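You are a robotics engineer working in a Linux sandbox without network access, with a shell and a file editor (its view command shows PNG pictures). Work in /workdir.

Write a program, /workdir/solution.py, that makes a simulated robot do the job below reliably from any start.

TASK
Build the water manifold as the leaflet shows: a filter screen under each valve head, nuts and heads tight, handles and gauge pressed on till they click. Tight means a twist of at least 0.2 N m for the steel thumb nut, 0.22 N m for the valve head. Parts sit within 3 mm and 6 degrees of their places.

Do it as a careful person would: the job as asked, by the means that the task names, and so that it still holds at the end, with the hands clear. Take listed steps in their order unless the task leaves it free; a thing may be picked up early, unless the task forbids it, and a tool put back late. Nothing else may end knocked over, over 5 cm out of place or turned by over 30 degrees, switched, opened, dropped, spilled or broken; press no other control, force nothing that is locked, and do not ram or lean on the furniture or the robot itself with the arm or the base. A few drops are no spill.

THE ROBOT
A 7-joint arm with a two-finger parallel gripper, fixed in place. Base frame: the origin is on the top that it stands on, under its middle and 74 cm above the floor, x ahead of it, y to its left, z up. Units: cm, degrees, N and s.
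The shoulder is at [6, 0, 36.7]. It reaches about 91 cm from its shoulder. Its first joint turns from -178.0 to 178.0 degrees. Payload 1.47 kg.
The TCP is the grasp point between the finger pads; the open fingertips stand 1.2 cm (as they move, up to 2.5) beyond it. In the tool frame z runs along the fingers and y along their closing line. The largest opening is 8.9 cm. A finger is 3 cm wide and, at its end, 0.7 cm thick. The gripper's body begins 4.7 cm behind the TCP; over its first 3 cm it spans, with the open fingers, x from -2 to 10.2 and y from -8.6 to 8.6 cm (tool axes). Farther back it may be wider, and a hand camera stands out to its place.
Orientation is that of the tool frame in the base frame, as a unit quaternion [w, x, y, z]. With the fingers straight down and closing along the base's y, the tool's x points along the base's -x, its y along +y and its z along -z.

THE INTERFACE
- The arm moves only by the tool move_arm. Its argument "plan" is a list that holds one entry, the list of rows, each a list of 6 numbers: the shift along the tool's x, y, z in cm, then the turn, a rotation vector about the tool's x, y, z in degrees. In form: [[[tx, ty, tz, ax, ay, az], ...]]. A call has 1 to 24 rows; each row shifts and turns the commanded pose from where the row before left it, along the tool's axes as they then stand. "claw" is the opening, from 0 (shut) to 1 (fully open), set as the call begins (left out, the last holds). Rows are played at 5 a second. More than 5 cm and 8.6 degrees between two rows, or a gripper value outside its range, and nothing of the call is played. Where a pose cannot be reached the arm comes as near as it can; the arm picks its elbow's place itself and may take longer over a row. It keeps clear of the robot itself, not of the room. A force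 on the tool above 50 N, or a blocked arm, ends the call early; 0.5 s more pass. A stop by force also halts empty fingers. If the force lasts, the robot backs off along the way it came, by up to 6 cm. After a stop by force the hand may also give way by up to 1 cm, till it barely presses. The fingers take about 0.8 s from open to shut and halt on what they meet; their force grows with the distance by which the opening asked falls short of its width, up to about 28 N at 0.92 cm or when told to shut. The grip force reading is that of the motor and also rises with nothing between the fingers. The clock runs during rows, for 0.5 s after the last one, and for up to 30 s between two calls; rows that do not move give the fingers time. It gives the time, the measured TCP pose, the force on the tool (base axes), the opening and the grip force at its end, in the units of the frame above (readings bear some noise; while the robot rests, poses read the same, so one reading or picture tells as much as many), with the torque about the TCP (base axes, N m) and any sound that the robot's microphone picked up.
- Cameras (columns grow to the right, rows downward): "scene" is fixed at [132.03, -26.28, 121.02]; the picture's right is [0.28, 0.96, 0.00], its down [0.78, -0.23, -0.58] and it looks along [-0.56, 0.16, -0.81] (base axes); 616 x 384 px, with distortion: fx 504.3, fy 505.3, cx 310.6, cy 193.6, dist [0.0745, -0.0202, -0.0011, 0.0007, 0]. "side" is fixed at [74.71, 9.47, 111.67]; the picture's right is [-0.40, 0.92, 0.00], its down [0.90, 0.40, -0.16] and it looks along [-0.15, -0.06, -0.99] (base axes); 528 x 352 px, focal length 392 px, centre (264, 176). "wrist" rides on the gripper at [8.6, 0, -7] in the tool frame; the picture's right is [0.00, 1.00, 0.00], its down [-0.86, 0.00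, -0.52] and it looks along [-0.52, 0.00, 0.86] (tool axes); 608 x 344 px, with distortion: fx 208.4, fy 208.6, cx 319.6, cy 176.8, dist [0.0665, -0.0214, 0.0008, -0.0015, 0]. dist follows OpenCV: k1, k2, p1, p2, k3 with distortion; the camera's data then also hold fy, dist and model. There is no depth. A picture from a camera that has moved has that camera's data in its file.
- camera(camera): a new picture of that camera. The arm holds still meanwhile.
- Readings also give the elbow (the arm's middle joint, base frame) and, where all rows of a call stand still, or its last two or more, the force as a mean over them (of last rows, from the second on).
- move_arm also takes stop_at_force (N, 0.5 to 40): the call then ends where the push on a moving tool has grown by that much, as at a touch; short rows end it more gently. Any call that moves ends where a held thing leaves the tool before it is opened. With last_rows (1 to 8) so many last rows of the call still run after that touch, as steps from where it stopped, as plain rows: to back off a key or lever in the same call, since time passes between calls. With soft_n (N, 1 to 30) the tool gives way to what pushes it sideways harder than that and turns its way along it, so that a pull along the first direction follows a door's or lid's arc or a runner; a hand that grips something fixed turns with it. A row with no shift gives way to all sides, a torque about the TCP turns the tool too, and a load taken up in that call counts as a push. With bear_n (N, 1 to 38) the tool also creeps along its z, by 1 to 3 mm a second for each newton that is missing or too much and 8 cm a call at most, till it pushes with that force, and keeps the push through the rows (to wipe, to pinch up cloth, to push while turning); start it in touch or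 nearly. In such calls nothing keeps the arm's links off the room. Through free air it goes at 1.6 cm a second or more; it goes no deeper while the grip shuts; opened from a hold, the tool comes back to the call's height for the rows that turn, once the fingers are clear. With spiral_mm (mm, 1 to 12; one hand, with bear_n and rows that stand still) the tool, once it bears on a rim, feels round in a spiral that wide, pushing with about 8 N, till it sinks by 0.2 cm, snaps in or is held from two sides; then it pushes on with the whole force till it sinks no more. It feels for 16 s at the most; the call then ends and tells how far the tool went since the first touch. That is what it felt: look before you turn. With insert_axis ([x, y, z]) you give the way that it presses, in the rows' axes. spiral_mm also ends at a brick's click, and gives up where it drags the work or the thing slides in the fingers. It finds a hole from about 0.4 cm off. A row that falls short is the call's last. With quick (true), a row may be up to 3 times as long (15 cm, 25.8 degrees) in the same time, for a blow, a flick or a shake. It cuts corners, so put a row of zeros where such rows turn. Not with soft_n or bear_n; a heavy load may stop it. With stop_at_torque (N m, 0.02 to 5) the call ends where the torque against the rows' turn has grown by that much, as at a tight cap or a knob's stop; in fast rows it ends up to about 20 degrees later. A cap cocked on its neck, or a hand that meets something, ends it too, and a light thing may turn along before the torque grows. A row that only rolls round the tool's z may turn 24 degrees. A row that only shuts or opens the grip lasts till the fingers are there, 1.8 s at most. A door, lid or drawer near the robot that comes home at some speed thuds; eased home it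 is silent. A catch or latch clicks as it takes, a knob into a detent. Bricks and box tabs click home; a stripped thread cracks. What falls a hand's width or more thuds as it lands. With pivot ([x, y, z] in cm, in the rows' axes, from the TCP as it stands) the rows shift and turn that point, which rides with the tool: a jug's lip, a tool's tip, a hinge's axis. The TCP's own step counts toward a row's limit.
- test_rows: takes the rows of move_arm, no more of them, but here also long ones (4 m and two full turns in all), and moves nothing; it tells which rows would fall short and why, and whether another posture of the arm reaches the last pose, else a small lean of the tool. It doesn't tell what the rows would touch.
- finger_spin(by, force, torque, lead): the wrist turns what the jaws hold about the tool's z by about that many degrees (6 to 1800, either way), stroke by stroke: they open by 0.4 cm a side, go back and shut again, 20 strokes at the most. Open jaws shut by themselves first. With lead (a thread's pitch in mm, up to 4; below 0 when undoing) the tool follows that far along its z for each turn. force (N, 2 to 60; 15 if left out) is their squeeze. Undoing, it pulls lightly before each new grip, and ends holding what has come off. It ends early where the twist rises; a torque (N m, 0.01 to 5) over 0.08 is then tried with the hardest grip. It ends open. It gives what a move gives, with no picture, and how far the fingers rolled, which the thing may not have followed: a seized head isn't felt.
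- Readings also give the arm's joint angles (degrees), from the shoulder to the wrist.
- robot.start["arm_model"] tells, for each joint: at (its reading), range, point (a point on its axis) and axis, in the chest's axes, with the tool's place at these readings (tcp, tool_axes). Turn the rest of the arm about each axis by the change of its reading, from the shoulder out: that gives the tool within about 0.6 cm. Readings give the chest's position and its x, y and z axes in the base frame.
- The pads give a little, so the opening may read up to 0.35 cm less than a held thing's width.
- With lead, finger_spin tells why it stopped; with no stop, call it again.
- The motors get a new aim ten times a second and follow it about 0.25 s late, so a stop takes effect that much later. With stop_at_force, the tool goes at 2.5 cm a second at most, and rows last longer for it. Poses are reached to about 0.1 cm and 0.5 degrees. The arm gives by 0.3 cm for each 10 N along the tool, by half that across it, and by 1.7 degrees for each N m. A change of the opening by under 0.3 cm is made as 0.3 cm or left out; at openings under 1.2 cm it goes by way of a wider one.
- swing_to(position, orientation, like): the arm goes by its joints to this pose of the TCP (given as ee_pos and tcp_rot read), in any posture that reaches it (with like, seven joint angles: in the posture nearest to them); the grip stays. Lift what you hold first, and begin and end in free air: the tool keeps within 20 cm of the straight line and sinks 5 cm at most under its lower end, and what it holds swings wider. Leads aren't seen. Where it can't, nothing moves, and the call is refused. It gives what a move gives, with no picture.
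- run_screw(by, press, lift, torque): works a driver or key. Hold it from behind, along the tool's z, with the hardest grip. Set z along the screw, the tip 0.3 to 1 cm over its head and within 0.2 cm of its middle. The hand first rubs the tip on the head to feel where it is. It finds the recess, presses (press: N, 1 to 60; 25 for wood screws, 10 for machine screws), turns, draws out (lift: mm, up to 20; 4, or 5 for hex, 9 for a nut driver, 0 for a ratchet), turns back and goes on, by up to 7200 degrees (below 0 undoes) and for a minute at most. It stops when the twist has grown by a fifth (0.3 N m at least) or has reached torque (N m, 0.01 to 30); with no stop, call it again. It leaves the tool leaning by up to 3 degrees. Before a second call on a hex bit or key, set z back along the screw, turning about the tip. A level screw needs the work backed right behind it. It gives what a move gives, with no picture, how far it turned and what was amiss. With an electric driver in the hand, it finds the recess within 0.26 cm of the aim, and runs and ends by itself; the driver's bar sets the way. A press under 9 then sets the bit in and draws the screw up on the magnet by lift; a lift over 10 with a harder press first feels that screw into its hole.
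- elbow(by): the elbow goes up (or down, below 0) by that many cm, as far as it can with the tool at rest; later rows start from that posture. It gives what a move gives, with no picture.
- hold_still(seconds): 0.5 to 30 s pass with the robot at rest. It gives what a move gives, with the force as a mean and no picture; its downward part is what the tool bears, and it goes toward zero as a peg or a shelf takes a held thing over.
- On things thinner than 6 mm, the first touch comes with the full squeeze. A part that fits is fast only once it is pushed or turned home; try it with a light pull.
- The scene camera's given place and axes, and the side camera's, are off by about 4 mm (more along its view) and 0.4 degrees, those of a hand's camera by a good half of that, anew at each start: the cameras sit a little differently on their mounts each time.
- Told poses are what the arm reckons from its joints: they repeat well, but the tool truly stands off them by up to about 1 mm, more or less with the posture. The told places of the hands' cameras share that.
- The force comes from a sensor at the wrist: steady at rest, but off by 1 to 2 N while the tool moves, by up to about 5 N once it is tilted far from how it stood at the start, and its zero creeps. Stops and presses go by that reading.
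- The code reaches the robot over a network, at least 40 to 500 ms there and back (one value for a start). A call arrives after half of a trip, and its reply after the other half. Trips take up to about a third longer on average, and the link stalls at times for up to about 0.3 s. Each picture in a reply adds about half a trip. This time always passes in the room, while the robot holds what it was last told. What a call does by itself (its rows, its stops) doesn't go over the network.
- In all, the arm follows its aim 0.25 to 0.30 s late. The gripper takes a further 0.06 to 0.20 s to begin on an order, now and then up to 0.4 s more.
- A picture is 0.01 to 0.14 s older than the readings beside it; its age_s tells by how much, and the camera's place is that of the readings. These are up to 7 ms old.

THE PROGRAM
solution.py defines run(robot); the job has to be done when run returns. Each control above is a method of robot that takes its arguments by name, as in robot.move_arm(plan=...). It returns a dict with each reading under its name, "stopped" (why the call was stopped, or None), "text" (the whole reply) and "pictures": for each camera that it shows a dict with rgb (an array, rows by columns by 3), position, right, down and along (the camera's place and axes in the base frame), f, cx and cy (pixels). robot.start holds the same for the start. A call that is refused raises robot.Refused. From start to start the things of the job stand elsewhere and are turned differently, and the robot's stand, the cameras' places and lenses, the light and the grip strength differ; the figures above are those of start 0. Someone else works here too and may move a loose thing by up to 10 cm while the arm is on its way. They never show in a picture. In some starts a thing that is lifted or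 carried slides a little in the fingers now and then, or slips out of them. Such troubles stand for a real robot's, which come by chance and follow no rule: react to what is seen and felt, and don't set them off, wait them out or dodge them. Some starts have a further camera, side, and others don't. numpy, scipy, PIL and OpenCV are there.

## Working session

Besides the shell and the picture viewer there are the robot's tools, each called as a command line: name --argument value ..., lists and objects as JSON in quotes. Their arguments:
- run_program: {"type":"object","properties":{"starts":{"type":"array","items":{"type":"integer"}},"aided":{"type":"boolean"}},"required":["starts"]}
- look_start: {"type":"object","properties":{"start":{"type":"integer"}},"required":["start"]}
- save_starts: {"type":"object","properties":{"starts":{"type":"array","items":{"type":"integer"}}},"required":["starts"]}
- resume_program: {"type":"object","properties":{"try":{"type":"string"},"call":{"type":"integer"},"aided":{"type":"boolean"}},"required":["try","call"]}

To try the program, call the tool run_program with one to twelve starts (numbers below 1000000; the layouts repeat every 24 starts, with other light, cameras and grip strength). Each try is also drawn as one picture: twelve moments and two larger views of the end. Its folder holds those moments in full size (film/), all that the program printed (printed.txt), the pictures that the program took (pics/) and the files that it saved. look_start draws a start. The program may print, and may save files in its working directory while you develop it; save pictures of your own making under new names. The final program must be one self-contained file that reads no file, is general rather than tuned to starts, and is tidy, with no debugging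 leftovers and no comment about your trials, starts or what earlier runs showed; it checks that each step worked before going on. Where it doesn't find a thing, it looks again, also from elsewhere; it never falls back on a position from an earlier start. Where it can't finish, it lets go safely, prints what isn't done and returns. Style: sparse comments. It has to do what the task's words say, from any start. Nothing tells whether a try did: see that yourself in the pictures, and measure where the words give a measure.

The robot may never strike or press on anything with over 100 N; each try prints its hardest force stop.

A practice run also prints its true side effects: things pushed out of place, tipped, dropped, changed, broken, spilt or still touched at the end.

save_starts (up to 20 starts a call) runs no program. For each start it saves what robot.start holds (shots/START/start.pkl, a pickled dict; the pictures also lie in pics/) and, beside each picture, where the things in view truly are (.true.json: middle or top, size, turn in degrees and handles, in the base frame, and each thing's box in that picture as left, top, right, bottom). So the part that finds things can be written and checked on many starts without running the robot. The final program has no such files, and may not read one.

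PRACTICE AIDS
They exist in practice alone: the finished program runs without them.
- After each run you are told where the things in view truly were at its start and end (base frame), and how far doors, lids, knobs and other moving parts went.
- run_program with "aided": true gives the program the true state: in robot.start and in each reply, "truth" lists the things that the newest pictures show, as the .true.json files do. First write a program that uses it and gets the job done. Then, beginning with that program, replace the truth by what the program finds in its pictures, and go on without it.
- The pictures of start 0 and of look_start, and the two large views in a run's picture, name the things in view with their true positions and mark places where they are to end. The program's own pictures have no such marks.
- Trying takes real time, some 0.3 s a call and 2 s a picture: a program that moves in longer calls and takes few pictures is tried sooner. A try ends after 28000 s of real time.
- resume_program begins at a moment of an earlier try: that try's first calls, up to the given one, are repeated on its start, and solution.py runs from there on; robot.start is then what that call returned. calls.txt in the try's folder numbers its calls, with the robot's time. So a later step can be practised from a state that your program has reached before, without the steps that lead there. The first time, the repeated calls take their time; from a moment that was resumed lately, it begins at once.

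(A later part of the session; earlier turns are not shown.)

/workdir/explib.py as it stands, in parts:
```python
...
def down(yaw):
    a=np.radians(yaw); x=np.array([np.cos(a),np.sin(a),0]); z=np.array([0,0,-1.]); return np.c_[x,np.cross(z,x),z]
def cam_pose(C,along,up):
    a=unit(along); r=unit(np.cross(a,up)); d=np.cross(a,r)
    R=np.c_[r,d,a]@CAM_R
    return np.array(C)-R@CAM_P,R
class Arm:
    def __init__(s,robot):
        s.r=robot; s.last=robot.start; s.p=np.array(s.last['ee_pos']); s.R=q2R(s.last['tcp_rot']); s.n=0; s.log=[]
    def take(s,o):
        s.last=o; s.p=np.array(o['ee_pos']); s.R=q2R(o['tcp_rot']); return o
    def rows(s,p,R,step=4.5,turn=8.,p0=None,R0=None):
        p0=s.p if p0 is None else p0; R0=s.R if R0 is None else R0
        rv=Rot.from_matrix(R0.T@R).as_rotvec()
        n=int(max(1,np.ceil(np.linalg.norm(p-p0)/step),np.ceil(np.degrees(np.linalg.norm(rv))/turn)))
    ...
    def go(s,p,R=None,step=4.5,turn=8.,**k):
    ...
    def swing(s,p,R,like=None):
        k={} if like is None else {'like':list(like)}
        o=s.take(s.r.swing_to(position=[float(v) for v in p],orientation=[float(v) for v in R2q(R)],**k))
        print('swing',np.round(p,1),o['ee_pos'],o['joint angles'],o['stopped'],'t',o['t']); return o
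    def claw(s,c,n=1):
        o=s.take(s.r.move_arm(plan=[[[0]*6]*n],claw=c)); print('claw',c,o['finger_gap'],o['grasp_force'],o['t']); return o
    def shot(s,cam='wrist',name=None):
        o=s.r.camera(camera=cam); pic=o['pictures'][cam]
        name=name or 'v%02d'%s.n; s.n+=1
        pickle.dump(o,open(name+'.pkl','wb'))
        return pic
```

run_program --starts '[0]' --aided true

```text
start 0: the program ran to its end; ended at 20 s after 15 calls; force stops 0; side effects: none; picture: runs/004_start0/film.png
truly, at the start (base frame, cm): manifold bracket middle [51.0, -10.1, 4.5], turned 135.0 degrees; hot water bar middle [64.4, -37.9, 3.4], turned 135.0 degrees; cold water bar middle [70.1, -32.3, 3.4], turned 135.0 degrees; clamp bar middle [78.7, -30.5, 1.9], turned -135.0 degrees; clamp bar middle [81.7, -24.3, 1.9], turned 62.0 degrees; filter screen middle [68.4, -5.1, 2.5], turned 107.0 degrees; filter screen middle [33.1, -10.2, 2.5], turned 77.0 degrees; filter screen middle [40.5, 23.6, 2.5], turned -116.0 degrees; filter screen middle [28.2, 23.0, 2.5], turned -136.0 degrees; steel thumb nut middle [73.0, -9.8, 2.1], turned -165.0 degrees; steel thumb nut middle [66.4, -0.9, 2.1], turned -151.0 degrees; valve head middle [43.9, 15.5, 2.8], turned -11.0 degrees; valve head middle [40.6, 8.7, 2.8], turned 6.0 degrees; valve head middle [37.0, 19.1, 2.8], turned 30.0 degrees; valve head middle [23.5, 27.6, 1.4], turned -138.0 degrees; red valve handle middle [33.9, -1.4, 2.1], turned -55.0 degrees
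truly, at the end (base frame, cm): manifold bracket middle [51.0, -10.1, 4.5], turned 135.0 degrees; hot water bar middle [64.4, -37.9, 3.4], turned 135.0 degrees; cold water bar middle [70.1, -32.3, 3.4], turned 135.0 degrees; clamp bar middle [78.7, -30.5, 1.9], turned -135.0 degrees; clamp bar middle [81.7, -24.3, 1.9], turned 62.0 degrees; filter screen middle [68.4, -5.1, 2.5], turned 107.0 degrees; filter screen middle [33.1, -10.2, 2.5], turned 77.0 degrees; filter screen middle [40.5, 23.6, 2.5], turned -116.0 degrees; filter screen middle [28.2, 23.0, 2.5], turned -136.0 degrees; steel thumb nut middle [73.0, -9.8, 2.1], turned -165.0 degrees; steel thumb nut middle [66.4, -0.9, 2.1], turned -151.0 degrees; valve head middle [43.9, 15.5, 2.8], turned -11.0 degrees; valve head middle [40.6, 8.7, 2.8], turned 6.0 degrees; valve head middle [37.0, 19.1, 2.8], turned 30.0 degrees; valve head middle [23.5, 27.6, 1.4], turned -138.0 degrees; red valve handle middle [33.9, -1.4, 2.1], turned -55.0 degrees
, 'foot_top_z': [1.2, 3.8]}, {'name': 'filter screen', 'centre': [28.2, 23.0, 2.5], 'size': [1.5, 1.5, 2.6], 'yaw': -136.0, 'tilt': 0, 'foot_top_z': [1.2, 3.8]}, {'name': 'steel thumb nut', 'centre': [73.0, -9.8, 2.1], 'size': [2.5, 2.5, 1.8], 'yaw': -165.0, 'tilt': 0, 'foot_top_z': [1.2, 3.0]}, {'name': 'steel thumb nut', 'centre': [66.4, -0.9, 2.1], 'size': [2.5, 2.5, 1.8], 'yaw': -151.0, 'tilt': 0, 'foot_top_z': [1.2, 3.0]}, {'name': 'valve head', 'centre': [43.9, 15.5, 2.8], 'size': [3.6, 3.1, 4.9], 'yaw': -11.0, 'tilt': 90, 'foot_top_z': [1.2, 4.3]}, {'name': 'valve head', 'centre': [40.6, 8.7, 2.8], 'size': [3.6, 3.1, 4.9], 'yaw': 6.0, 'tilt': 90, 'foot_top_z': [1.2, 4.3]}, {'name': 'valve head', 'centre': [37.0, 19.1, 2.8], 'size': [3.6, 3.1, 4.9], 'yaw': 30.0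, 'tilt': 90, 'foot_top_z': [1.2, 4.3]}, {'name': 'valve head', 'centre': [23.5, 27.6, 1.4], 'size': [3.6, 3.1, 4.9], 'yaw': -138.0, 'tilt': 108, 'foot_top_z': [-0.8, 3.7]}, {'name': 'red valve handle', 'centre': [33.9, -1.4, 2.1], 'size': [3.7, 3.7, 1.8], 'yaw': -55.0, 'tilt': 0, 'foot_top_z': [1.2, 3.0]}]
[-0.36377823 -0.35763333  0.86006403]
swing [ 54.3 -22.   26.7] [54.26, -22.02, 26.66] [7.9, 66.7, -16.8, 58.7, -50.6, 119.6, 128.4] None t 5.9
go [ 54.29 -22.02  21.68] err 0.09 0.2 None [7.1, 73.5, -16.6, 53.8, -48.4, 118.8, 130.7] [0.1, -0.3, 0.2] 8.87 t 7.0 []
t: 7.0
ee_pos: [54.36, -22.03, 21.73]
tcp_rot: [0.655, 0.27, -0.651, 0.273]
force: [0.1, -0.3, 0.2]
ft_torque: [0.04, 0.03, -0.05]
finger_gap: 8.87
grasp_force: 0.1
joint angles: [7.1, 73.5, -16.6, 53.8, -48.4, 118.8, 130.7]
elbow: [35.52, 2.21, 40.22]
joints allow a turn about the tool's z of: [50.0, -310.0]
chest position: [0.01, 0.0, 36.72]
chest axes: [[1.0, 0.0, 0.0], [0.0, 1.0, 0.0], [0.0, 0.0, 1.0]]
go [ 35.03 -28.5   20.14] err 0.15 0.3 None [4.4, 44.0, -17.4, 113.3, -52.3, 95.5, 153.9] [-0.5, -0.4, -0.5] 8.87 t 9.0 []
go [ 48.35 -42.05  20.14] err 0.22 0.5 None [-8.6, 70.9, -21.9, 64.1, -55.8, 98.5, 130.5] [-0.4, -0.6, 0.2] 8.87 t 11.1 []
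go [ 51.63 -38.83  12.4 ] err 0.09 0.2 None [-9.4, 91.6, -21.6, 36.9, -51.7, 106.4, 126.8] [-0.9, -0.6, -0.4] 8.87 t 12.8 []
go [ 38.31 -25.28  12.4 ] err 0.07 0.1 None [3.9, 59.2, -12.8, 99.2, -47.3, 97.7, 156.2] [-0.2, -0.4, 0.0] 8.87 t 15.5 []
go [ 40.38 -21.83  10.45] err 0.04 0.3 None [0.4, 48.8, -7.2, 105.3, -43.6, 85.9, 157.4] [-0.1, -0.3, -0.2] 8.87 t 17.3 []
go [ 54.4  -36.09  10.45] err 0.16 0.3 None [-9.5, 80.0, -14.5, 46.9, -44.3, 96.3, 130.6] [0.0, -0.5, -0.2] 8.87 t 20.1 []
```

```bash
cd /workdir; find runs/004_start0 -type f | head -50; cat runs/004_start0/calls.txt | cut -c1-200; python3 - <<'E'
import cv2,glob,numpy as np
fs=sorted(glob.glob('runs/004_start0/pics/*wrist.png'))
print(fs)
ims=[cv2.imread(f) for f in fs[-7:]]
cv2.imwrite('tmp/a.png',np.vstack([cv2.resize(im[40:300,120:520],None,fx=3.6,fy=3.6,interpolation=cv2.INTER_CUBIC) for im in ims[1:3]]))
cv2.imwrite('tmp/b.png',np.vstack([cv2.resize(im[40:300,120:520],None,fx=3.6,fy=3.6,interpolation=cv2.INTER_CUBIC) for im in ims[3:5]]))
cv2.imwrite('tmp/c.png',np.vstack([cv2.resize(im[80:260,200:440],None,fx=5,fy=5,interpolation=cv2.INTER_CUBIC) for im in ims[5:7]]))
E
```

```text
runs/004_start0/film/01_0s.png
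runs/004_start0/film/03_6s.png
runs/004_start0/film/11_20s.png
runs/004_start0/film/02_6s.png
runs/004_start0/film/04_6s.png
runs/004_start0/film/10_20s.png
runs/004_start0/film/07_17s.png
runs/004_start0/film/09_17s.png
runs/004_start0/film/00_0s.png
runs/004_start0/film/08_17s.png
runs/004_start0/film/06_11s.png
runs/004_start0/film/05_11s.png
runs/004_start0/calls.txt
runs/004_start0/v01.pkl
runs/004_start0/solution.py
runs/004_start0/v04.pkl
runs/004_start0/v05.pkl
runs/004_start0/v03.pkl
runs/004_start0/v06.pkl
runs/004_start0/printed.txt
runs/004_start0/v02.pkl
runs/004_start0/pics/016_wrist.json
runs/004_start0/pics/000_scene.png
runs/004_start0/pics/004_wrist.json
runs/004_start0/pics/009_wrist.png
runs/004_start0/pics/000_wrist.json
runs/004_start0/pics/000_scene.json
runs/004_start0/pics/004_wrist.png
runs/004_start0/pics/018_wrist.json
runs/004_start0/pics/013_wrist.png
runs/004_start0/pics/000_wrist.png
runs/004_start0/pics/006_wrist.png
runs/004_start0/pics/009_wrist.json
runs/004_start0/pics/006_wrist.json
runs/004_start0/pics/016_wrist.png
runs/004_start0/pics/000_side.json
runs/004_start0/pics/018_wrist.png
runs/004_start0/pics/011_wrist.png
runs/004_start0/pics/011_wrist.json
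runs/004_start0/pics/013_wrist.json
runs/004_start0/pics/000_side.png
runs/004_start0/v00.pkl
runs/004_start0/film.png
1 5.9 s swing_to
2 7.0 s move_arm
3 7.2 s camera
4 9.0 s move_arm
5 9.2 s camera
6 11.1 s move_arm
7 11.3 s camera
8 12.8 s move_arm
9 12.9 s camera
10 15.5 s move_arm
11 15.7 s camera
12 17.3 s move_arm
13 17.5 s camera
14 20.1 s move_arm
15 20.3 s camera
['runs/004_start0/pics/000_wrist.png', 'runs/004_start0/pics/004_wrist.png', 'runs/004_start0/pics/006_wrist.png', 'runs/004_start0/pics/009_wrist.png', 'runs/004_start0/pics/011_wrist.png', 'runs/004_start0/pics/013_wrist.png', 'runs/004_start0/pics/016_wrist.png', 'runs/004_start0/pics/018_wrist.png']
```

View /workdir/tmp/a.png

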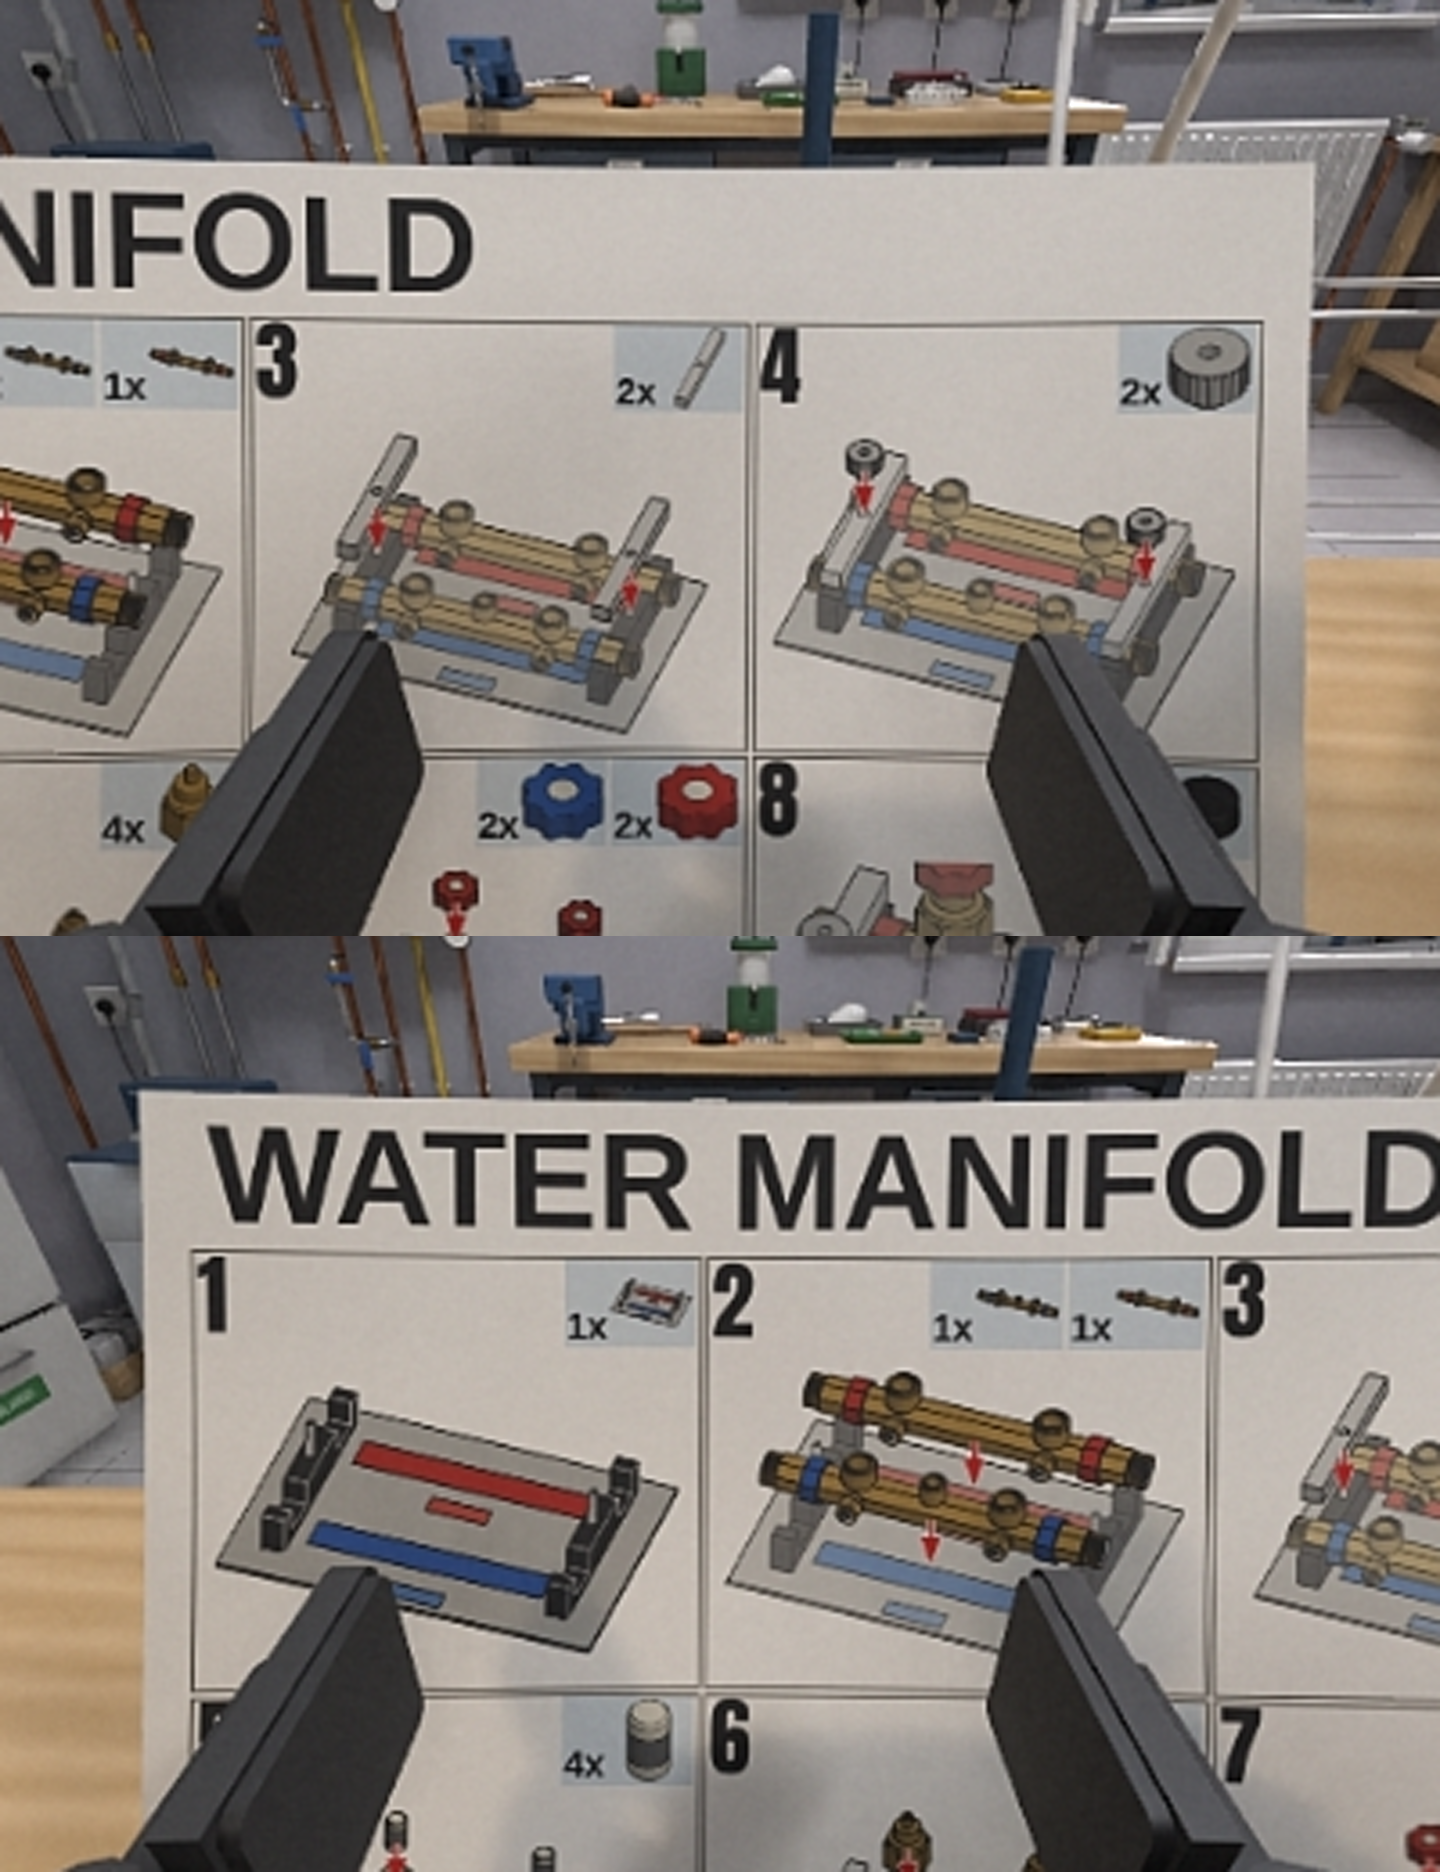

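View /workdir/tmp/c.png

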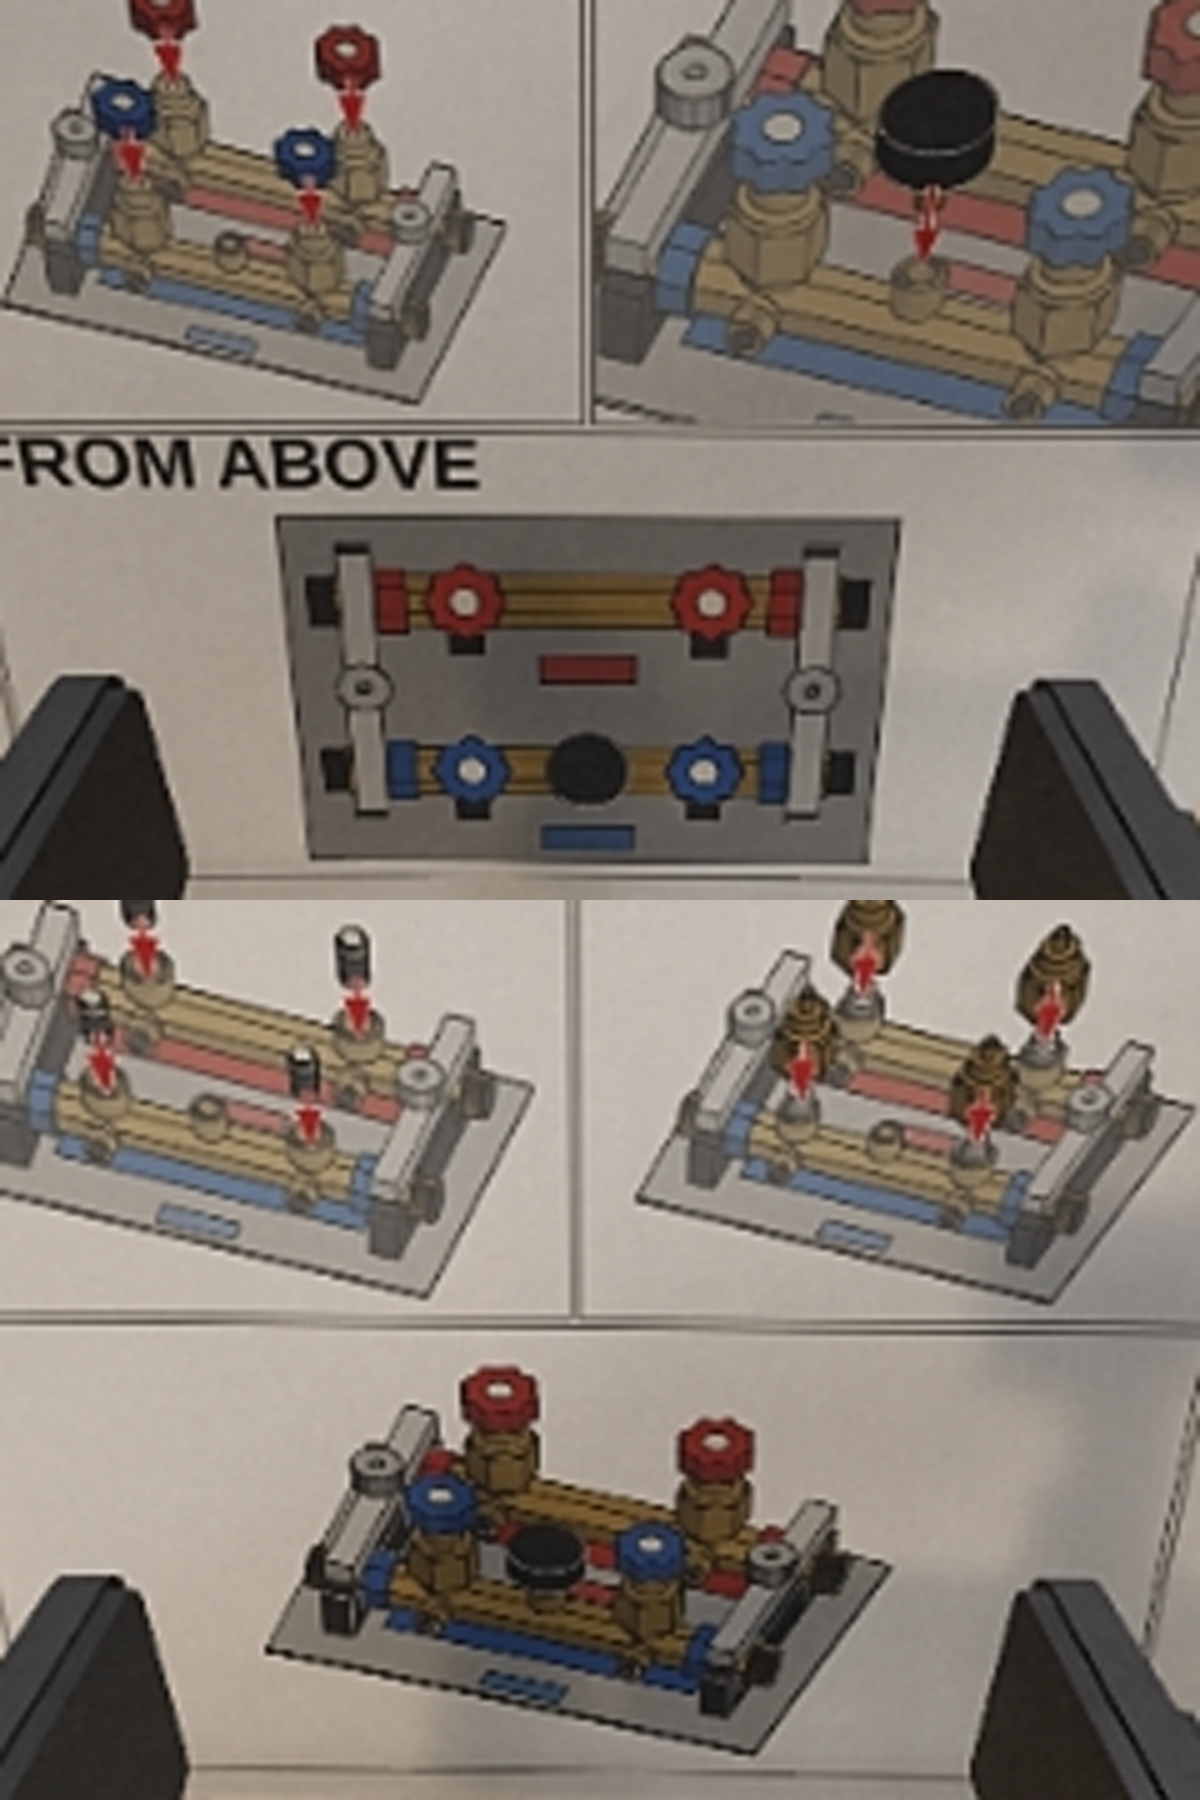

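```bash
cd /workdir
which gcc cc g++ clang tcc; pip list 2>/dev/null | head -40; python3 --version
cat > e2.py <<'E'
def run(robot):
    A=Arm(robot)
    def view(T,az,el,d,name):
        a=np.array([np.cos(np.radians(az))*np.cos(np.radians(el)),np.sin(np.radians(az))*np.cos(np.radians(el)),-np.sin(np.radians(el))])
        up=np.array([np.cos(np.radians(az)),np.sin(np.radians(az)),0])*np.sin(np.radians(el))+np.array([0,0,1])*np.cos(np.radians(el))
        p,R=cam_pose(np.array(T)-a*d,a,up)
        A.swing(p+[0,0,8],R,like=[np.degrees(np.arctan2(p[1],p[0])),20,0,100,0,70,0]); A.go(p,R); A.shot(name=name); A.go(p+[0,0,8],R)
    B=np.array([51,-10.1,3.])
    view(B,225,60,21,'b0'); view(B,135,60,24,'b1'); view(B,315,60,24,'b2')
    view([58.4,-17.5,4],135,50,17,'b3'); view([43.6,-2.7,4],315,50,17,'b4');  view([43.6,-2.7,4],225,50,17,'b5')
    view([67.2,-35.1,4],225,60,17,'c0'); view([67.2,-35.1,4],135,75,20,'c1')
    view([64,-27,4],225,45,16,'c2')
    view([80,-27,2],135,70,16,'d0')
    view([69,-5,2],225,55,16,'e0')
    view([42,12,2],170,55,16,'f0'); view([42,12,2],80,55,16,'f1'); view([42,12,2],-10,55,16,'f2')
    view([34,12,3],170,45,17,'g0')
    A.claw(0); A.shot(name='closed'); A.claw(.2); A.shot(name='c20'); A.claw(.4); A.shot(name='c40');A.claw(.6); A.shot(name='c60')
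E
cat explib.py e2.py > solution.py
```

```text
Python 3.13.15
which: no gcc in (/usr/local/sbin:/usr/local/bin:/usr/sbin:/usr/bin:/sbin:/bin)
which: no cc in (/usr/local/sbin:/usr/local/bin:/usr/sbin:/usr/bin:/sbin:/bin)
which: no g++ in (/usr/local/sbin:/usr/local/bin:/usr/sbin:/usr/bin:/sbin:/bin)
which: no clang in (/usr/local/sbin:/usr/local/bin:/usr/sbin:/usr/bin:/sbin:/bin)
which: no tcc in (/usr/local/sbin:/usr/local/bin:/usr/sbin:/usr/bin:/sbin:/bin)
```

run_program --starts '[0]'

```text
start 0: the program crashed; ended at 8 s after 5 calls; force stops 0; side effects: none; picture: runs/005_start0/film.png
truly, at the start (base frame, cm): manifold bracket middle [51.0, -10.1, 4.5], turned 135.0 degrees; hot water bar middle [64.4, -37.9, 3.4], turned 135.0 degrees; cold water bar middle [70.1, -32.3, 3.4], turned 135.0 degrees; clamp bar middle [78.7, -30.5, 1.9], turned -135.0 degrees; clamp bar middle [81.7, -24.3, 1.9], turned 62.0 degrees; filter screen middle [68.4, -5.1, 2.5], turned 107.0 degrees; filter screen middle [33.1, -10.2, 2.5], turned 77.0 degrees; filter screen middle [40.5, 23.6, 2.5], turned -116.0 degrees; filter screen middle [28.2, 23.0, 2.5], turned -136.0 degrees; steel thumb nut middle [73.0, -9.8, 2.1], turned -165.0 degrees; steel thumb nut middle [66.4, -0.9, 2.1], turned -151.0 degrees; valve head middle [43.9, 15.5, 2.8], turned -11.0 degrees; valve head middle [40.6, 8.7, 2.8], turned 6.0 degrees; valve head middle [37.0, 19.1, 2.8], turned 30.0 degrees; valve head middle [23.5, 27.6, 1.4], turned -138.0 degrees; red valve handle middle [33.9, -1.4, 2.1], turned -55.0 degrees
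truly, at the end (base frame, cm): manifold bracket middle [51.0, -10.1, 4.5], turned 135.0 degrees; hot water bar middle [64.4, -37.9, 3.4], turned 135.0 degrees; cold water bar middle [70.1, -32.3, 3.4], turned 135.0 degrees; clamp bar middle [78.7, -30.5, 1.9], turned -135.0 degrees; clamp bar middle [81.7, -24.3, 1.9], turned 62.0 degrees; filter screen middle [68.4, -5.1, 2.5], turned 107.0 degrees; filter screen middle [33.1, -10.2, 2.5], turned 77.0 degrees; filter screen middle [40.5, 23.6, 2.5], turned -116.0 degrees; filter screen middle [28.2, 23.0, 2.5], turned -136.0 degrees; steel thumb nut middle [73.0, -9.8, 2.1], turned -165.0 degrees; steel thumb nut middle [66.4, -0.9, 2.1], turned -151.0 degrees; valve head middle [43.9, 15.5, 2.8], turned -11.0 degrees; valve head middle [40.6, 8.7, 2.8], turned 6.0 degrees; valve head middle [37.0, 19.1, 2.8], turned 30.0 degrees; valve head middle [23.5, 27.6, 1.4], turned -138.0 degrees; red valve handle middle [33.9, -1.4, 2.1], turned -55.0 degrees
swing [57.  -4.1 18.3] [57.01, -4.04, 18.29] [38.9, 79.9, -64.2, 56.5, 15.4, 109.4, 120.6] None t 5.8
go [57.03 -4.07 10.27] err 0.08 0.2 None [35.3, 88.0, -61.7, 50.4, 20.1, 107.2, 125.3] [0.0, -0.4, 0.2] 8.87 t 6.8 []
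go [57.03 -4.07 18.27] err 0.06 0.3 None [39.2, 79.9, -64.6, 56.9, 15.8, 109.2, 120.6] [-0.4, -0.7, -0.3] 8.87 t 8.2 []
Traceback (most recent call last):
  File "solution.py", line 55, in run
    view(B,225,60,21,'b0'); view(B,135,60,24,'b1'); view(B,315,60,24,'b2')
                            ~~~~^^^^^^^^^^^^^^^^^^
  File "solution.py", line 53, in view
    A.swing(p+[0,0,8],R,like=[np.degrees(np.arctan2(p[1],p[0])),20,0,100,0,70,0]); A.go(p,R); A.shot(name=name); A.go(p+[0,0,8],R)
    ~~~~~~~^^^^^^^^^^^^^^^^^^^^^^^^^^^^^^^^^^^^^^^^^^^^^^^^^^^^^^^^^^^^^^^^^^^^^^
  File "solution.py", line 38, in swing
    o=s.take(s.r.swing_to(position=[float(v) for v in p],orientation=[float(v) for v in R2q(R)],**k))
             ~~~~~~~~~~~~^^^^^^^^^^^^^^^^^^^^^^^^^^^^^^^^^^^^^^^^^^^^^^^^^^^^^^^^^^^^^^^^^^^^^^^^^^^
Refused: it found no way there; nothing moved
```

```bash
cd /workdir; python3 - <<'E'
import re
s=open('explib.py').read()
s=s.replace("class Arm:", '''AXIS=np.array([6.,0,0])
def wrap(a): return (a+180)%360-180
def Rz(a): return Rot.from_euler('z',a,degrees=True).as_matrix()
def polar(p,R):
    d=p-AXIS; az=np.degrees(np.arctan2(d[1],d[0])); Q=Rz(-az)@R
    ax=np.cross([0,0,-1],Q[:,2]); s=np.linalg.norm(ax); t=ax/s*np.arctan2(s,-Q[2,2]) if s>1e-9 else np.zeros(3)
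    x=Rot.from_rotvec(-t).apply(Q[:,0])
    return np.array([np.hypot(d[0],d[1]),az,p[2],t[0],t[1],np.degrees(np.arctan2(x[1],x[0]))])
def unpolar(v):
    Z=Rz(v[1]); return AXIS+Z@[v[0],0,v[2]], Z@Rot.from_rotvec([v[3],v[4],0]).as_matrix()@down(v[5])
class Arm:
    def travel(s,p,R):
        p=np.array(p,float); a=polar(s.p,s.R); b=polar(p,R)
        j7=s.last['joint angles'][6]
        if abs(a[5]+j7)>180: a[5]-=360*np.sign(a[5]+j7)
        n=1
        while True:
            P=[unpolar(a+(b-a)*i/n) for i in range(n+1)]
            rows=[s.rows(P[i+1][0],P[i+1][1],99,999,P[i][0],P[i][1])[0] for i in range(n)]
            if max(np.linalg.norm(r[:3]) for r in rows)<4.8 and max(np.linalg.norm(r[3:]) for r in rows)<8.4: break
            n+=1
        for i in range(0,n,24):
            o=s.take(s.r.move_arm(plan=[rows[i:i+24]]))
            if o['stopped']: break
        print('travel',p.round(1),'err %.2f %.1f'%(np.linalg.norm(s.p-p),np.degrees(Rot.from_matrix(s.R.T@R).magnitude())),o['stopped'],o['joint angles'],o['elbow'],'t',o['t'])
''')
open('explib.py','w').write(s)
s=open('e2.py').read()
s=re.sub(r"A.swing\(.*?\]\); A.go\(p,R\)","A.travel(p+[0,0,8],R); A.go(p,R)",s)
s=s.replace("view(B,135,60,24,'b1'); view(B,315,60,24,'b2')","view(B,135,60,24,'b1'); view(B,315,60,24,'b2')")
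open('e2.py','w').write(s)
E
cat e2.py | head -8; cat explib.py e2.py > solution.py
```

```text
def run(robot):
    A=Arm(robot)
    def view(T,az,el,d,name):
        a=np.array([np.cos(np.radians(az))*np.cos(np.radians(el)),np.sin(np.radians(az))*np.cos(np.radians(el)),-np.sin(np.radians(el))])
        up=np.array([np.cos(np.radians(az)),np.sin(np.radians(az)),0])*np.sin(np.radians(el))+np.array([0,0,1])*np.cos(np.radians(el))
        p,R=cam_pose(np.array(T)-a*d,a,up)
        A.travel(p+[0,0,8],R); A.go(p,R); A.shot(name=name); A.go(p+[0,0,8],R)
    B=np.array([51,-10.1,3.])
```

run_program --starts '[0]' --aided true

```text
start 0: the program ran to its end; ended at 119 s after 75 calls; force stops 1, the hardest at 121 N; side effects: none; picture: runs/006_start0/film.png
truly, at the start (base frame, cm): manifold bracket middle [51.0, -10.1, 4.5], turned 135.0 degrees; hot water bar middle [64.4, -37.9, 3.4], turned 135.0 degrees; cold water bar middle [70.1, -32.3, 3.4], turned 135.0 degrees; clamp bar middle [78.7, -30.5, 1.9], turned -135.0 degrees; clamp bar middle [81.7, -24.3, 1.9], turned 62.0 degrees; filter screen middle [68.4, -5.1, 2.5], turned 107.0 degrees; filter screen middle [33.1, -10.2, 2.5], turned 77.0 degrees; filter screen middle [40.5, 23.6, 2.5], turned -116.0 degrees; filter screen middle [28.2, 23.0, 2.5], turned -136.0 degrees; steel thumb nut middle [73.0, -9.8, 2.1], turned -165.0 degrees; steel thumb nut middle [66.4, -0.9, 2.1], turned -151.0 degrees; valve head middle [43.9, 15.5, 2.8], turned -11.0 degrees; valve head middle [40.6, 8.7, 2.8], turned 6.0 degrees; valve head middle [37.0, 19.1, 2.8], turned 30.0 degrees; valve head middle [23.5, 27.6, 1.4], turned -138.0 degrees; red valve handle middle [33.9, -1.4, 2.1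], turned -55.0 degrees
truly, at the end (base frame, cm): manifold bracket middle [51.0, -10.1, 4.5], turned 135.0 degrees; hot water bar middle [64.4, -37.9, 3.4], turned 135.0 degrees; cold water bar middle [70.1, -32.3, 3.4], turned 135.0 degrees; clamp bar middle [78.7, -30.5, 1.9], turned -135.0 degrees; clamp bar middle [81.7, -24.3, 1.9], turned 62.0 degrees; filter screen middle [68.4, -5.1, 2.5], turned 107.0 degrees; filter screen middle [33.2, -10.2, 2.5], turned 77.0 degrees; filter screen middle [40.6, 23.6, 2.5], turned -116.0 degrees; filter screen middle [28.2, 23.0, 2.5], turned -136.0 degrees; steel thumb nut middle [73.0, -9.8, 2.1], turned -165.0 degrees; steel thumb nut middle [66.4, -0.9, 2.1], turned -151.0 degrees; valve head middle [44.0, 15.5, 2.8], turned -11.0 degrees; valve head middle [40.6, 8.7, 2.8], turned 6.0 degrees; valve head middle [37.0, 19.1, 2.8], turned 30.0 degrees; valve head middle [23.5, 27.6, 1.4], turned -138.0 degrees; red valve handle middle [33.9, -1.4, 2.1], turned -55.0 degrees
76.5 None [25.7, 95.6, -36.9, 20.8, -15.7, 126.0, 55.0] [-0.1, -0.2, -0.2] 8.87 t 72.5 []
travel [ 83.8 -30.8  13.9] err 48.27 178.9 None [43.6, 86.2, -29.2, 47.0, -27.3, 118.7, 14.3] [29.2, 18.5, 34.1] t 75.4
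go [ 83.84 -30.84   5.95] err 47.47 174.1 None [37.2, 98.1, -33.0, 25.5, -27.7, 128.8, 10.9] [-0.1, -0.5, 0.0] 8.87 t 76.5 []
go [ 83.84 -30.84  13.95] err 46.89 173.8 None [36.5, 99.7, -34.3, 22.6, -27.3, 130.0, 10.0] [-0.2, -0.4, 0.0] 8.87 t 77.7 []
travel [73.4 -0.6 12.4] err 19.50 121.7 None [40.5, 99.8, -49.2, 27.6, -13.2, 126.4, 8.3] [30.11, 15.39, 28.29] t 78.7
go [73.43 -0.57  4.41] err 21.22 121.4 None [37.9, 102.1, -49.7, 21.3, -13.6, 129.2, 8.1] [-0.1, -0.3, -0.1] 8.87 t 79.6 []
go [73.43 -0.57 12.41] err 19.35 120.8 None [37.1, 102.7, -49.6, 19.8, -13.8, 129.8, 8.5] [-0.1, -0.3, -0.2] 8.87 t 80.8 []
travel [48.2 10.9 12.4] err 0.05 0.3 None [-2.8, 68.7, 14.8, 58.5, 6.5, 117.2, -159.2] [35.2, -0.07, 42.6] t 88.0
go [48.17 10.91  4.41] err 0.17 0.1 None [-1.3, 81.5, 14.6, 47.5, 4.3, 115.3, -160.5] [-0.4, -0.5, 0.2] 8.87 t 89.9 []
go [48.17 10.91 12.41] err 0.21 0.1 None [-2.5, 68.2, 14.1, 59.4, 6.9, 116.7, -159.6] [-0.6, -0.5, -0.2] 8.87 t 91.3 []
travel [40.9  5.8 12.4] err 0.08 0.5 None [-34.3, 26.3, 10.4, 141.5, 68.3, 66.0, -165.5] [21.1, -9.11, 60.72] t 95.2
go [40.91  5.83  4.41] err 1.79 2.8 stopped in row 2: the force on the tool passed its limit at 121 N (the readings are from after the stop); the commanded pose is now the measured one [-31.5, 37.2, 8.7, 137.5, 72.9, 60.6, -174.6] [-0.8, 0.1, 0.2] 8.87 t 96.5 []
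go [40.91  5.83 12.41] err 0.11 0.4 None [-32.6, 25.9, 8.5, 141.7, 68.6, 66.8, -165.2] [0.0, -0.4, 0.5] 8.87 t 97.9 []
travel [35.8 13.1 12.4] err 2.71 32.4 None [124.1, 33.9, -79.5, 164.7, 174.6, 27.5, -133.9] [0.71, 17.09, 60.49] t 102.0
go [35.83 13.09  4.41] err 8.42 32.5 None [124.0, 33.8, -79.5, 164.7, 174.5, 27.5, -133.9] [0.1, -0.4, 0.1] 8.87 t 103.0 []
go [35.83 13.09 12.41] err 2.73 32.5 None [124.0, 33.8, -79.5, 164.7, 174.5, 27.5, -133.9] [0.2, -0.1, -0.1] 8.87 t 104.2 []
travel [41.2 10.7 13. ] err 0.08 0.3 None [13.8, 61.7, -11.9, 76.1, 23.0, 119.2, -174.4] [33.71, 5.69, 46.11] t 109.5
go [41.18 10.73  4.99] err 0.23 0.8 None [2.5, 73.2, 4.7, 68.3, 13.3, 112.9, -167.6] [-4.6, -2.7, 11.7] 8.83 t 110.7 []
go [41.18 10.73 12.99] err 0.20 0.6 None [1.5, 61.5, 5.6, 76.5, 13.9, 115.8, -164.9] [-0.4, -0.6, 0.6] 8.87 t 112.3 []
claw 0 0.0 22.8 114.0
claw 0.2 1.8 0.0 115.6
claw 0.4 3.6 0.0 117.0
claw 0.6 5.27 0.0 118.6
```

```bash
cd /workdir; cat runs/006*/printed.txt | grep -v "^go"
```

```text
travel [57.  -4.1 18.3] err 0.04 0.2 None [32.9, 71.8, -46.3, 56.6, 0.6, 108.2, 129.2] [32.42, 12.61, 42.42] t 9.2
travel [ 58.1 -17.2  20.9] err 8.48 73.8 None [-15.9, 30.5, 6.2, 88.4, -2.7, 84.0, -89.7] [24.79, -4.8, 59.29] t 19.2
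travel [43.9 -3.  20.9] err 0.08 0.3 None [3.6, -6.7, 14.6, 161.3, -100.7, 51.1, 151.8] [7.5, 1.38, 66.39] t 29.7
travel [ 63.4 -22.5  14.6] err 7.47 58.1 None [-25.2, 76.8, 17.0, 24.3, -4.9, 117.5, -106.8] [33.5, -11.2, 38.5] t 38.5
travel [38.6  2.3 14.6] err 0.13 0.3 None [39.1, 16.8, 4.6, 158.3, -89.7, 72.4, 174.7] [16.2, 8.83, 63.19] t 46.2
travel [48.6  2.3 14.6] err 0.06 0.3 None [24.3, 60.9, -8.2, 71.6, -22.2, 112.6, 155.6] [31.91, 10.9, 46.42] t 55.9
travel [ 71.8 -30.5  15.8] err 28.02 5.3 None [13.0, 88.3, -15.2, 19.0, -26.3, 126.3, 133.9] [34.99, 5.3, 32.5] t 60.3
travel [ 71.5 -39.4  20.3] err 43.54 152.3 None [25.2, 94.3, -23.4, 20.6, -27.1, 127.5, 52.8] [33.0, 10.41, 29.71] t 66.7
travel [ 68.7 -22.3  13.3] err 25.67 80.7 None [25.9, 92.9, -25.7, 23.9, -24.9, 126.0, 54.1] [33.11, 10.6, 30.51] t 70.0
travel [ 83.8 -30.8  13.9] err 48.27 178.9 None [43.6, 86.2, -29.2, 47.0, -27.3, 118.7, 14.3] [29.2, 18.5, 34.1] t 75.4
travel [73.4 -0.6 12.4] err 19.50 121.7 None [40.5, 99.8, -49.2, 27.6, -13.2, 126.4, 8.3] [30.11, 15.39, 28.29] t 78.7
travel [48.2 10.9 12.4] err 0.05 0.3 None [-2.8, 68.7, 14.8, 58.5, 6.5, 117.2, -159.2] [35.2, -0.07, 42.6] t 88.0
travel [40.9  5.8 12.4] err 0.08 0.5 None [-34.3, 26.3, 10.4, 141.5, 68.3, 66.0, -165.5] [21.1, -9.11, 60.72] t 95.2
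travel [35.8 13.1 12.4] err 2.71 32.4 None [124.1, 33.9, -79.5, 164.7, 174.6, 27.5, -133.9] [0.71, 17.09, 60.49] t 102.0
travel [41.2 10.7 13. ] err 0.08 0.3 None [13.8, 61.7, -11.9, 76.1, 23.0, 119.2, -174.4] [33.71, 5.69, 46.11] t 109.5
claw 0 0.0 22.8 114.0
claw 0.2 1.8 0.0 115.6
claw 0.4 3.6 0.0 117.0
claw 0.6 5.27 0.0 118.6
```

```bash
cd /workdir
cat > truth.py <<'E'
import json,numpy as np,glob
def things(s):
    seen={}
    for f in glob.glob(f'/workdir/shots/{s}/pics/000_*.true.json'):
        for t in json.load(open(f))['things']:
            seen[(t['name'],tuple(t['centre']))]=t
    return [t for k,t in sorted(seen.items())]
E
python3 - <<'E'
from truth import *
ab={'manifold bracket':'BR','hot water bar':'hot','cold water bar':'cold','clamp bar':'cl','filter screen':'sc','steel thumb nut':'nut','valve head':'hd','red valve handle':'red','blue valve handle':'blu','pressure gauge':'gau'}
for s in range(24):
    T=things(s); B=[t for t in T if t['name']=='manifold bracket'][0]
    r=lambda t:np.hypot(t['centre'][0]-6,t['centre'][1])
    line=f"{s} BR{B['centre'][:2]} y{B['yaw']:.0f} r{r(B):.0f} |"
    for t in T:
        n=ab.get(t['name'],t['name'])
        if n=='BR': continue
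        std=90 if n=='hd' else 0
        odd=abs(t['tilt']-std)>2
        if n in('hot','cold','cl') or r(t)>69 or r(t)<24 or odd:
            line+=f" {n}:r{r(t):.0f}"+(f"/t{t['tilt']}" if odd else '')+(f"/y{(t['yaw']-B['yaw']+180)%360-180:.0f}" if n in('hot','cold') and abs(t['yaw']-B['yaw'])>1 else '')
    print(line)
E
```

```text
0 BR[51.0, -10.1] y135 r46 | cl:r79 cl:r80 cold:r72 hot:r70 hd:r33/t108
1 BR[47.8, 4.1] y138 r42 | cl:r76 cl:r84/t10 cold:r64 hot:r61 red:r24 hd:r15/t129 hd:r49/t108
2 BR[30.1, 29.2] y93 r38 | blu:r79 cl:r32 cl:r43/t9 cold:r24 sc:r83 hot:r18/y-168 hd:r71 hd:r70/t79 hd:r61/t108
3 BR[54.8, -0.9] y132 r49 | cl:r79 cl:r82 cold:r71 sc:r40/t90 hot:r68 nut:r83 hd:r55/t131
4 BR[45.2, 3.2] y138 r39 | cl:r70 cl:r77 cold:r65/y-3 hot:r59 red:r18 nut:r60/t90 hd:r21
5 BR[47.1, -21.4] y86 r46 | cl:r71 cl:r83 cold:r63 hot:r58 nut:r76 nut:r70/t90
6 BR[47.4, 6.6] y140 r42 | cl:r72 cl:r81 cold:r64 hot:r61 red:r20 nut:r71 hd:r24
7 BR[52.7, -11.3] y131 r48 | cl:r80 cl:r82 cold:r73 sc:r63/t90 hot:r71 nut:r70
8 BR[50.0, 2.6] y133 r44 | cl:r74 cl:r77 cold:r68/y172 hot:r62 nut:r66/t180 hd:r45/t108
9 BR[33.1, -32.4] y83 r42 | cl:r63 cl:r81 cold:r65 hot:r72/y7 nut:r75
10 BR[50.3, 14.7] y142 r47 | cl:r77 cl:r81 cold:r66 hot:r62
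11 BR[53.4, -12.0] y133 r49 | cl:r76 cl:r80 cold:r75 sc:r48/t90 hot:r72 hd:r20 hd:r29/t0
12 BR[49.3, 3.9] y129 r43 | cl:r76 cl:r75 cold:r63 sc:r57/t90 hot:r60 nut:r70
13 BR[51.1, 6.3] y140 r46 | cl:r75 cl:r78 cold:r68 hot:r64 red:r23 nut:r69 hd:r46/t108 hd:r52/t61
14 BR[34.7, -30.0] y92 r42 | cl:r73 cl:r82 cold:r65 sc:r14 hot:r63 red:r23 nut:r60/t90 nut:r75/t90
15 BR[33.1, -30.6] y92 r41 | cl:r71 cl:r83/t10 cold:r65 sc:r22 hot:r63 red:r23 nut:r70 hd:r47/t76
16 BR[50.4, 2.0] y136 r44 | cl:r75 cl:r79 cold:r67 hot:r64 nut:r69 hd:r53/t126
17 BR[56.2, 0.2] y134 r50 | cl:r80 cl:r81 cold:r73 hot:r69 nut:r69 nut:r78
18 BR[34.7, -29.6] y94 r41 | cl:r69 cl:r75 cold:r66 hot:r63 red:r18
19 BR[48.9, 0.3] y136 r43 | cl:r74 cl:r80 cold:r66 sc:r14 sc:r43/t90 hot:r63 red:r20 nut:r70 hd:r37/t108
20 BR[53.7, -1.7] y132 r48 | cl:r78 cl:r81 cold:r70 hot:r67 nut:r69 hd:r42/t108 hd:r54/t108 hd:r53/t64
21 BR[52.2, 5.8] y134 r47 | cl:r72 cl:r81 cold:r67 sc:r59/t90 sc:r57/t90 hot:r63 nut:r67/t90
22 BR[52.4, 11.8] y137 r48 | cl:r76 cl:r78 cold:r67 sc:r25/t90 hot:r63 hd:r53/t79
23 BR[48.6, -7.4] y136 r43 | cl:r76 cl:r78 cold:r82/t5/y-172 hot:r67 nut:r73 hd:r20 hd:r31/t0
```

save_starts --starts '[24,25,26,27,47,48,50,1001]'

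```text
shots/24: start.pkl, pics/000_scene.true.json, pics/000_wrist.true.json, pics/000_side.true.json
shots/25: start.pkl, pics/000_scene.true.json, pics/000_wrist.true.json, pics/000_side.true.json
shots/26: start.pkl, pics/000_scene.true.json, pics/000_wrist.true.json, pics/000_side.true.json
shots/27: start.pkl, pics/000_scene.true.json, pics/000_wrist.true.json, pics/000_side.true.json
shots/47: start.pkl, pics/000_scene.true.json, pics/000_wrist.true.json, pics/000_side.true.json
shots/48: start.pkl, pics/000_scene.true.json, pics/000_wrist.true.json, pics/000_side.true.json
shots/50: start.pkl, pics/000_scene.true.json, pics/000_wrist.true.json, pics/000_side.true.json
shots/1001: start.pkl, pics/000_scene.true.json, pics/000_wrist.true.json, pics/000_side.true.json
```

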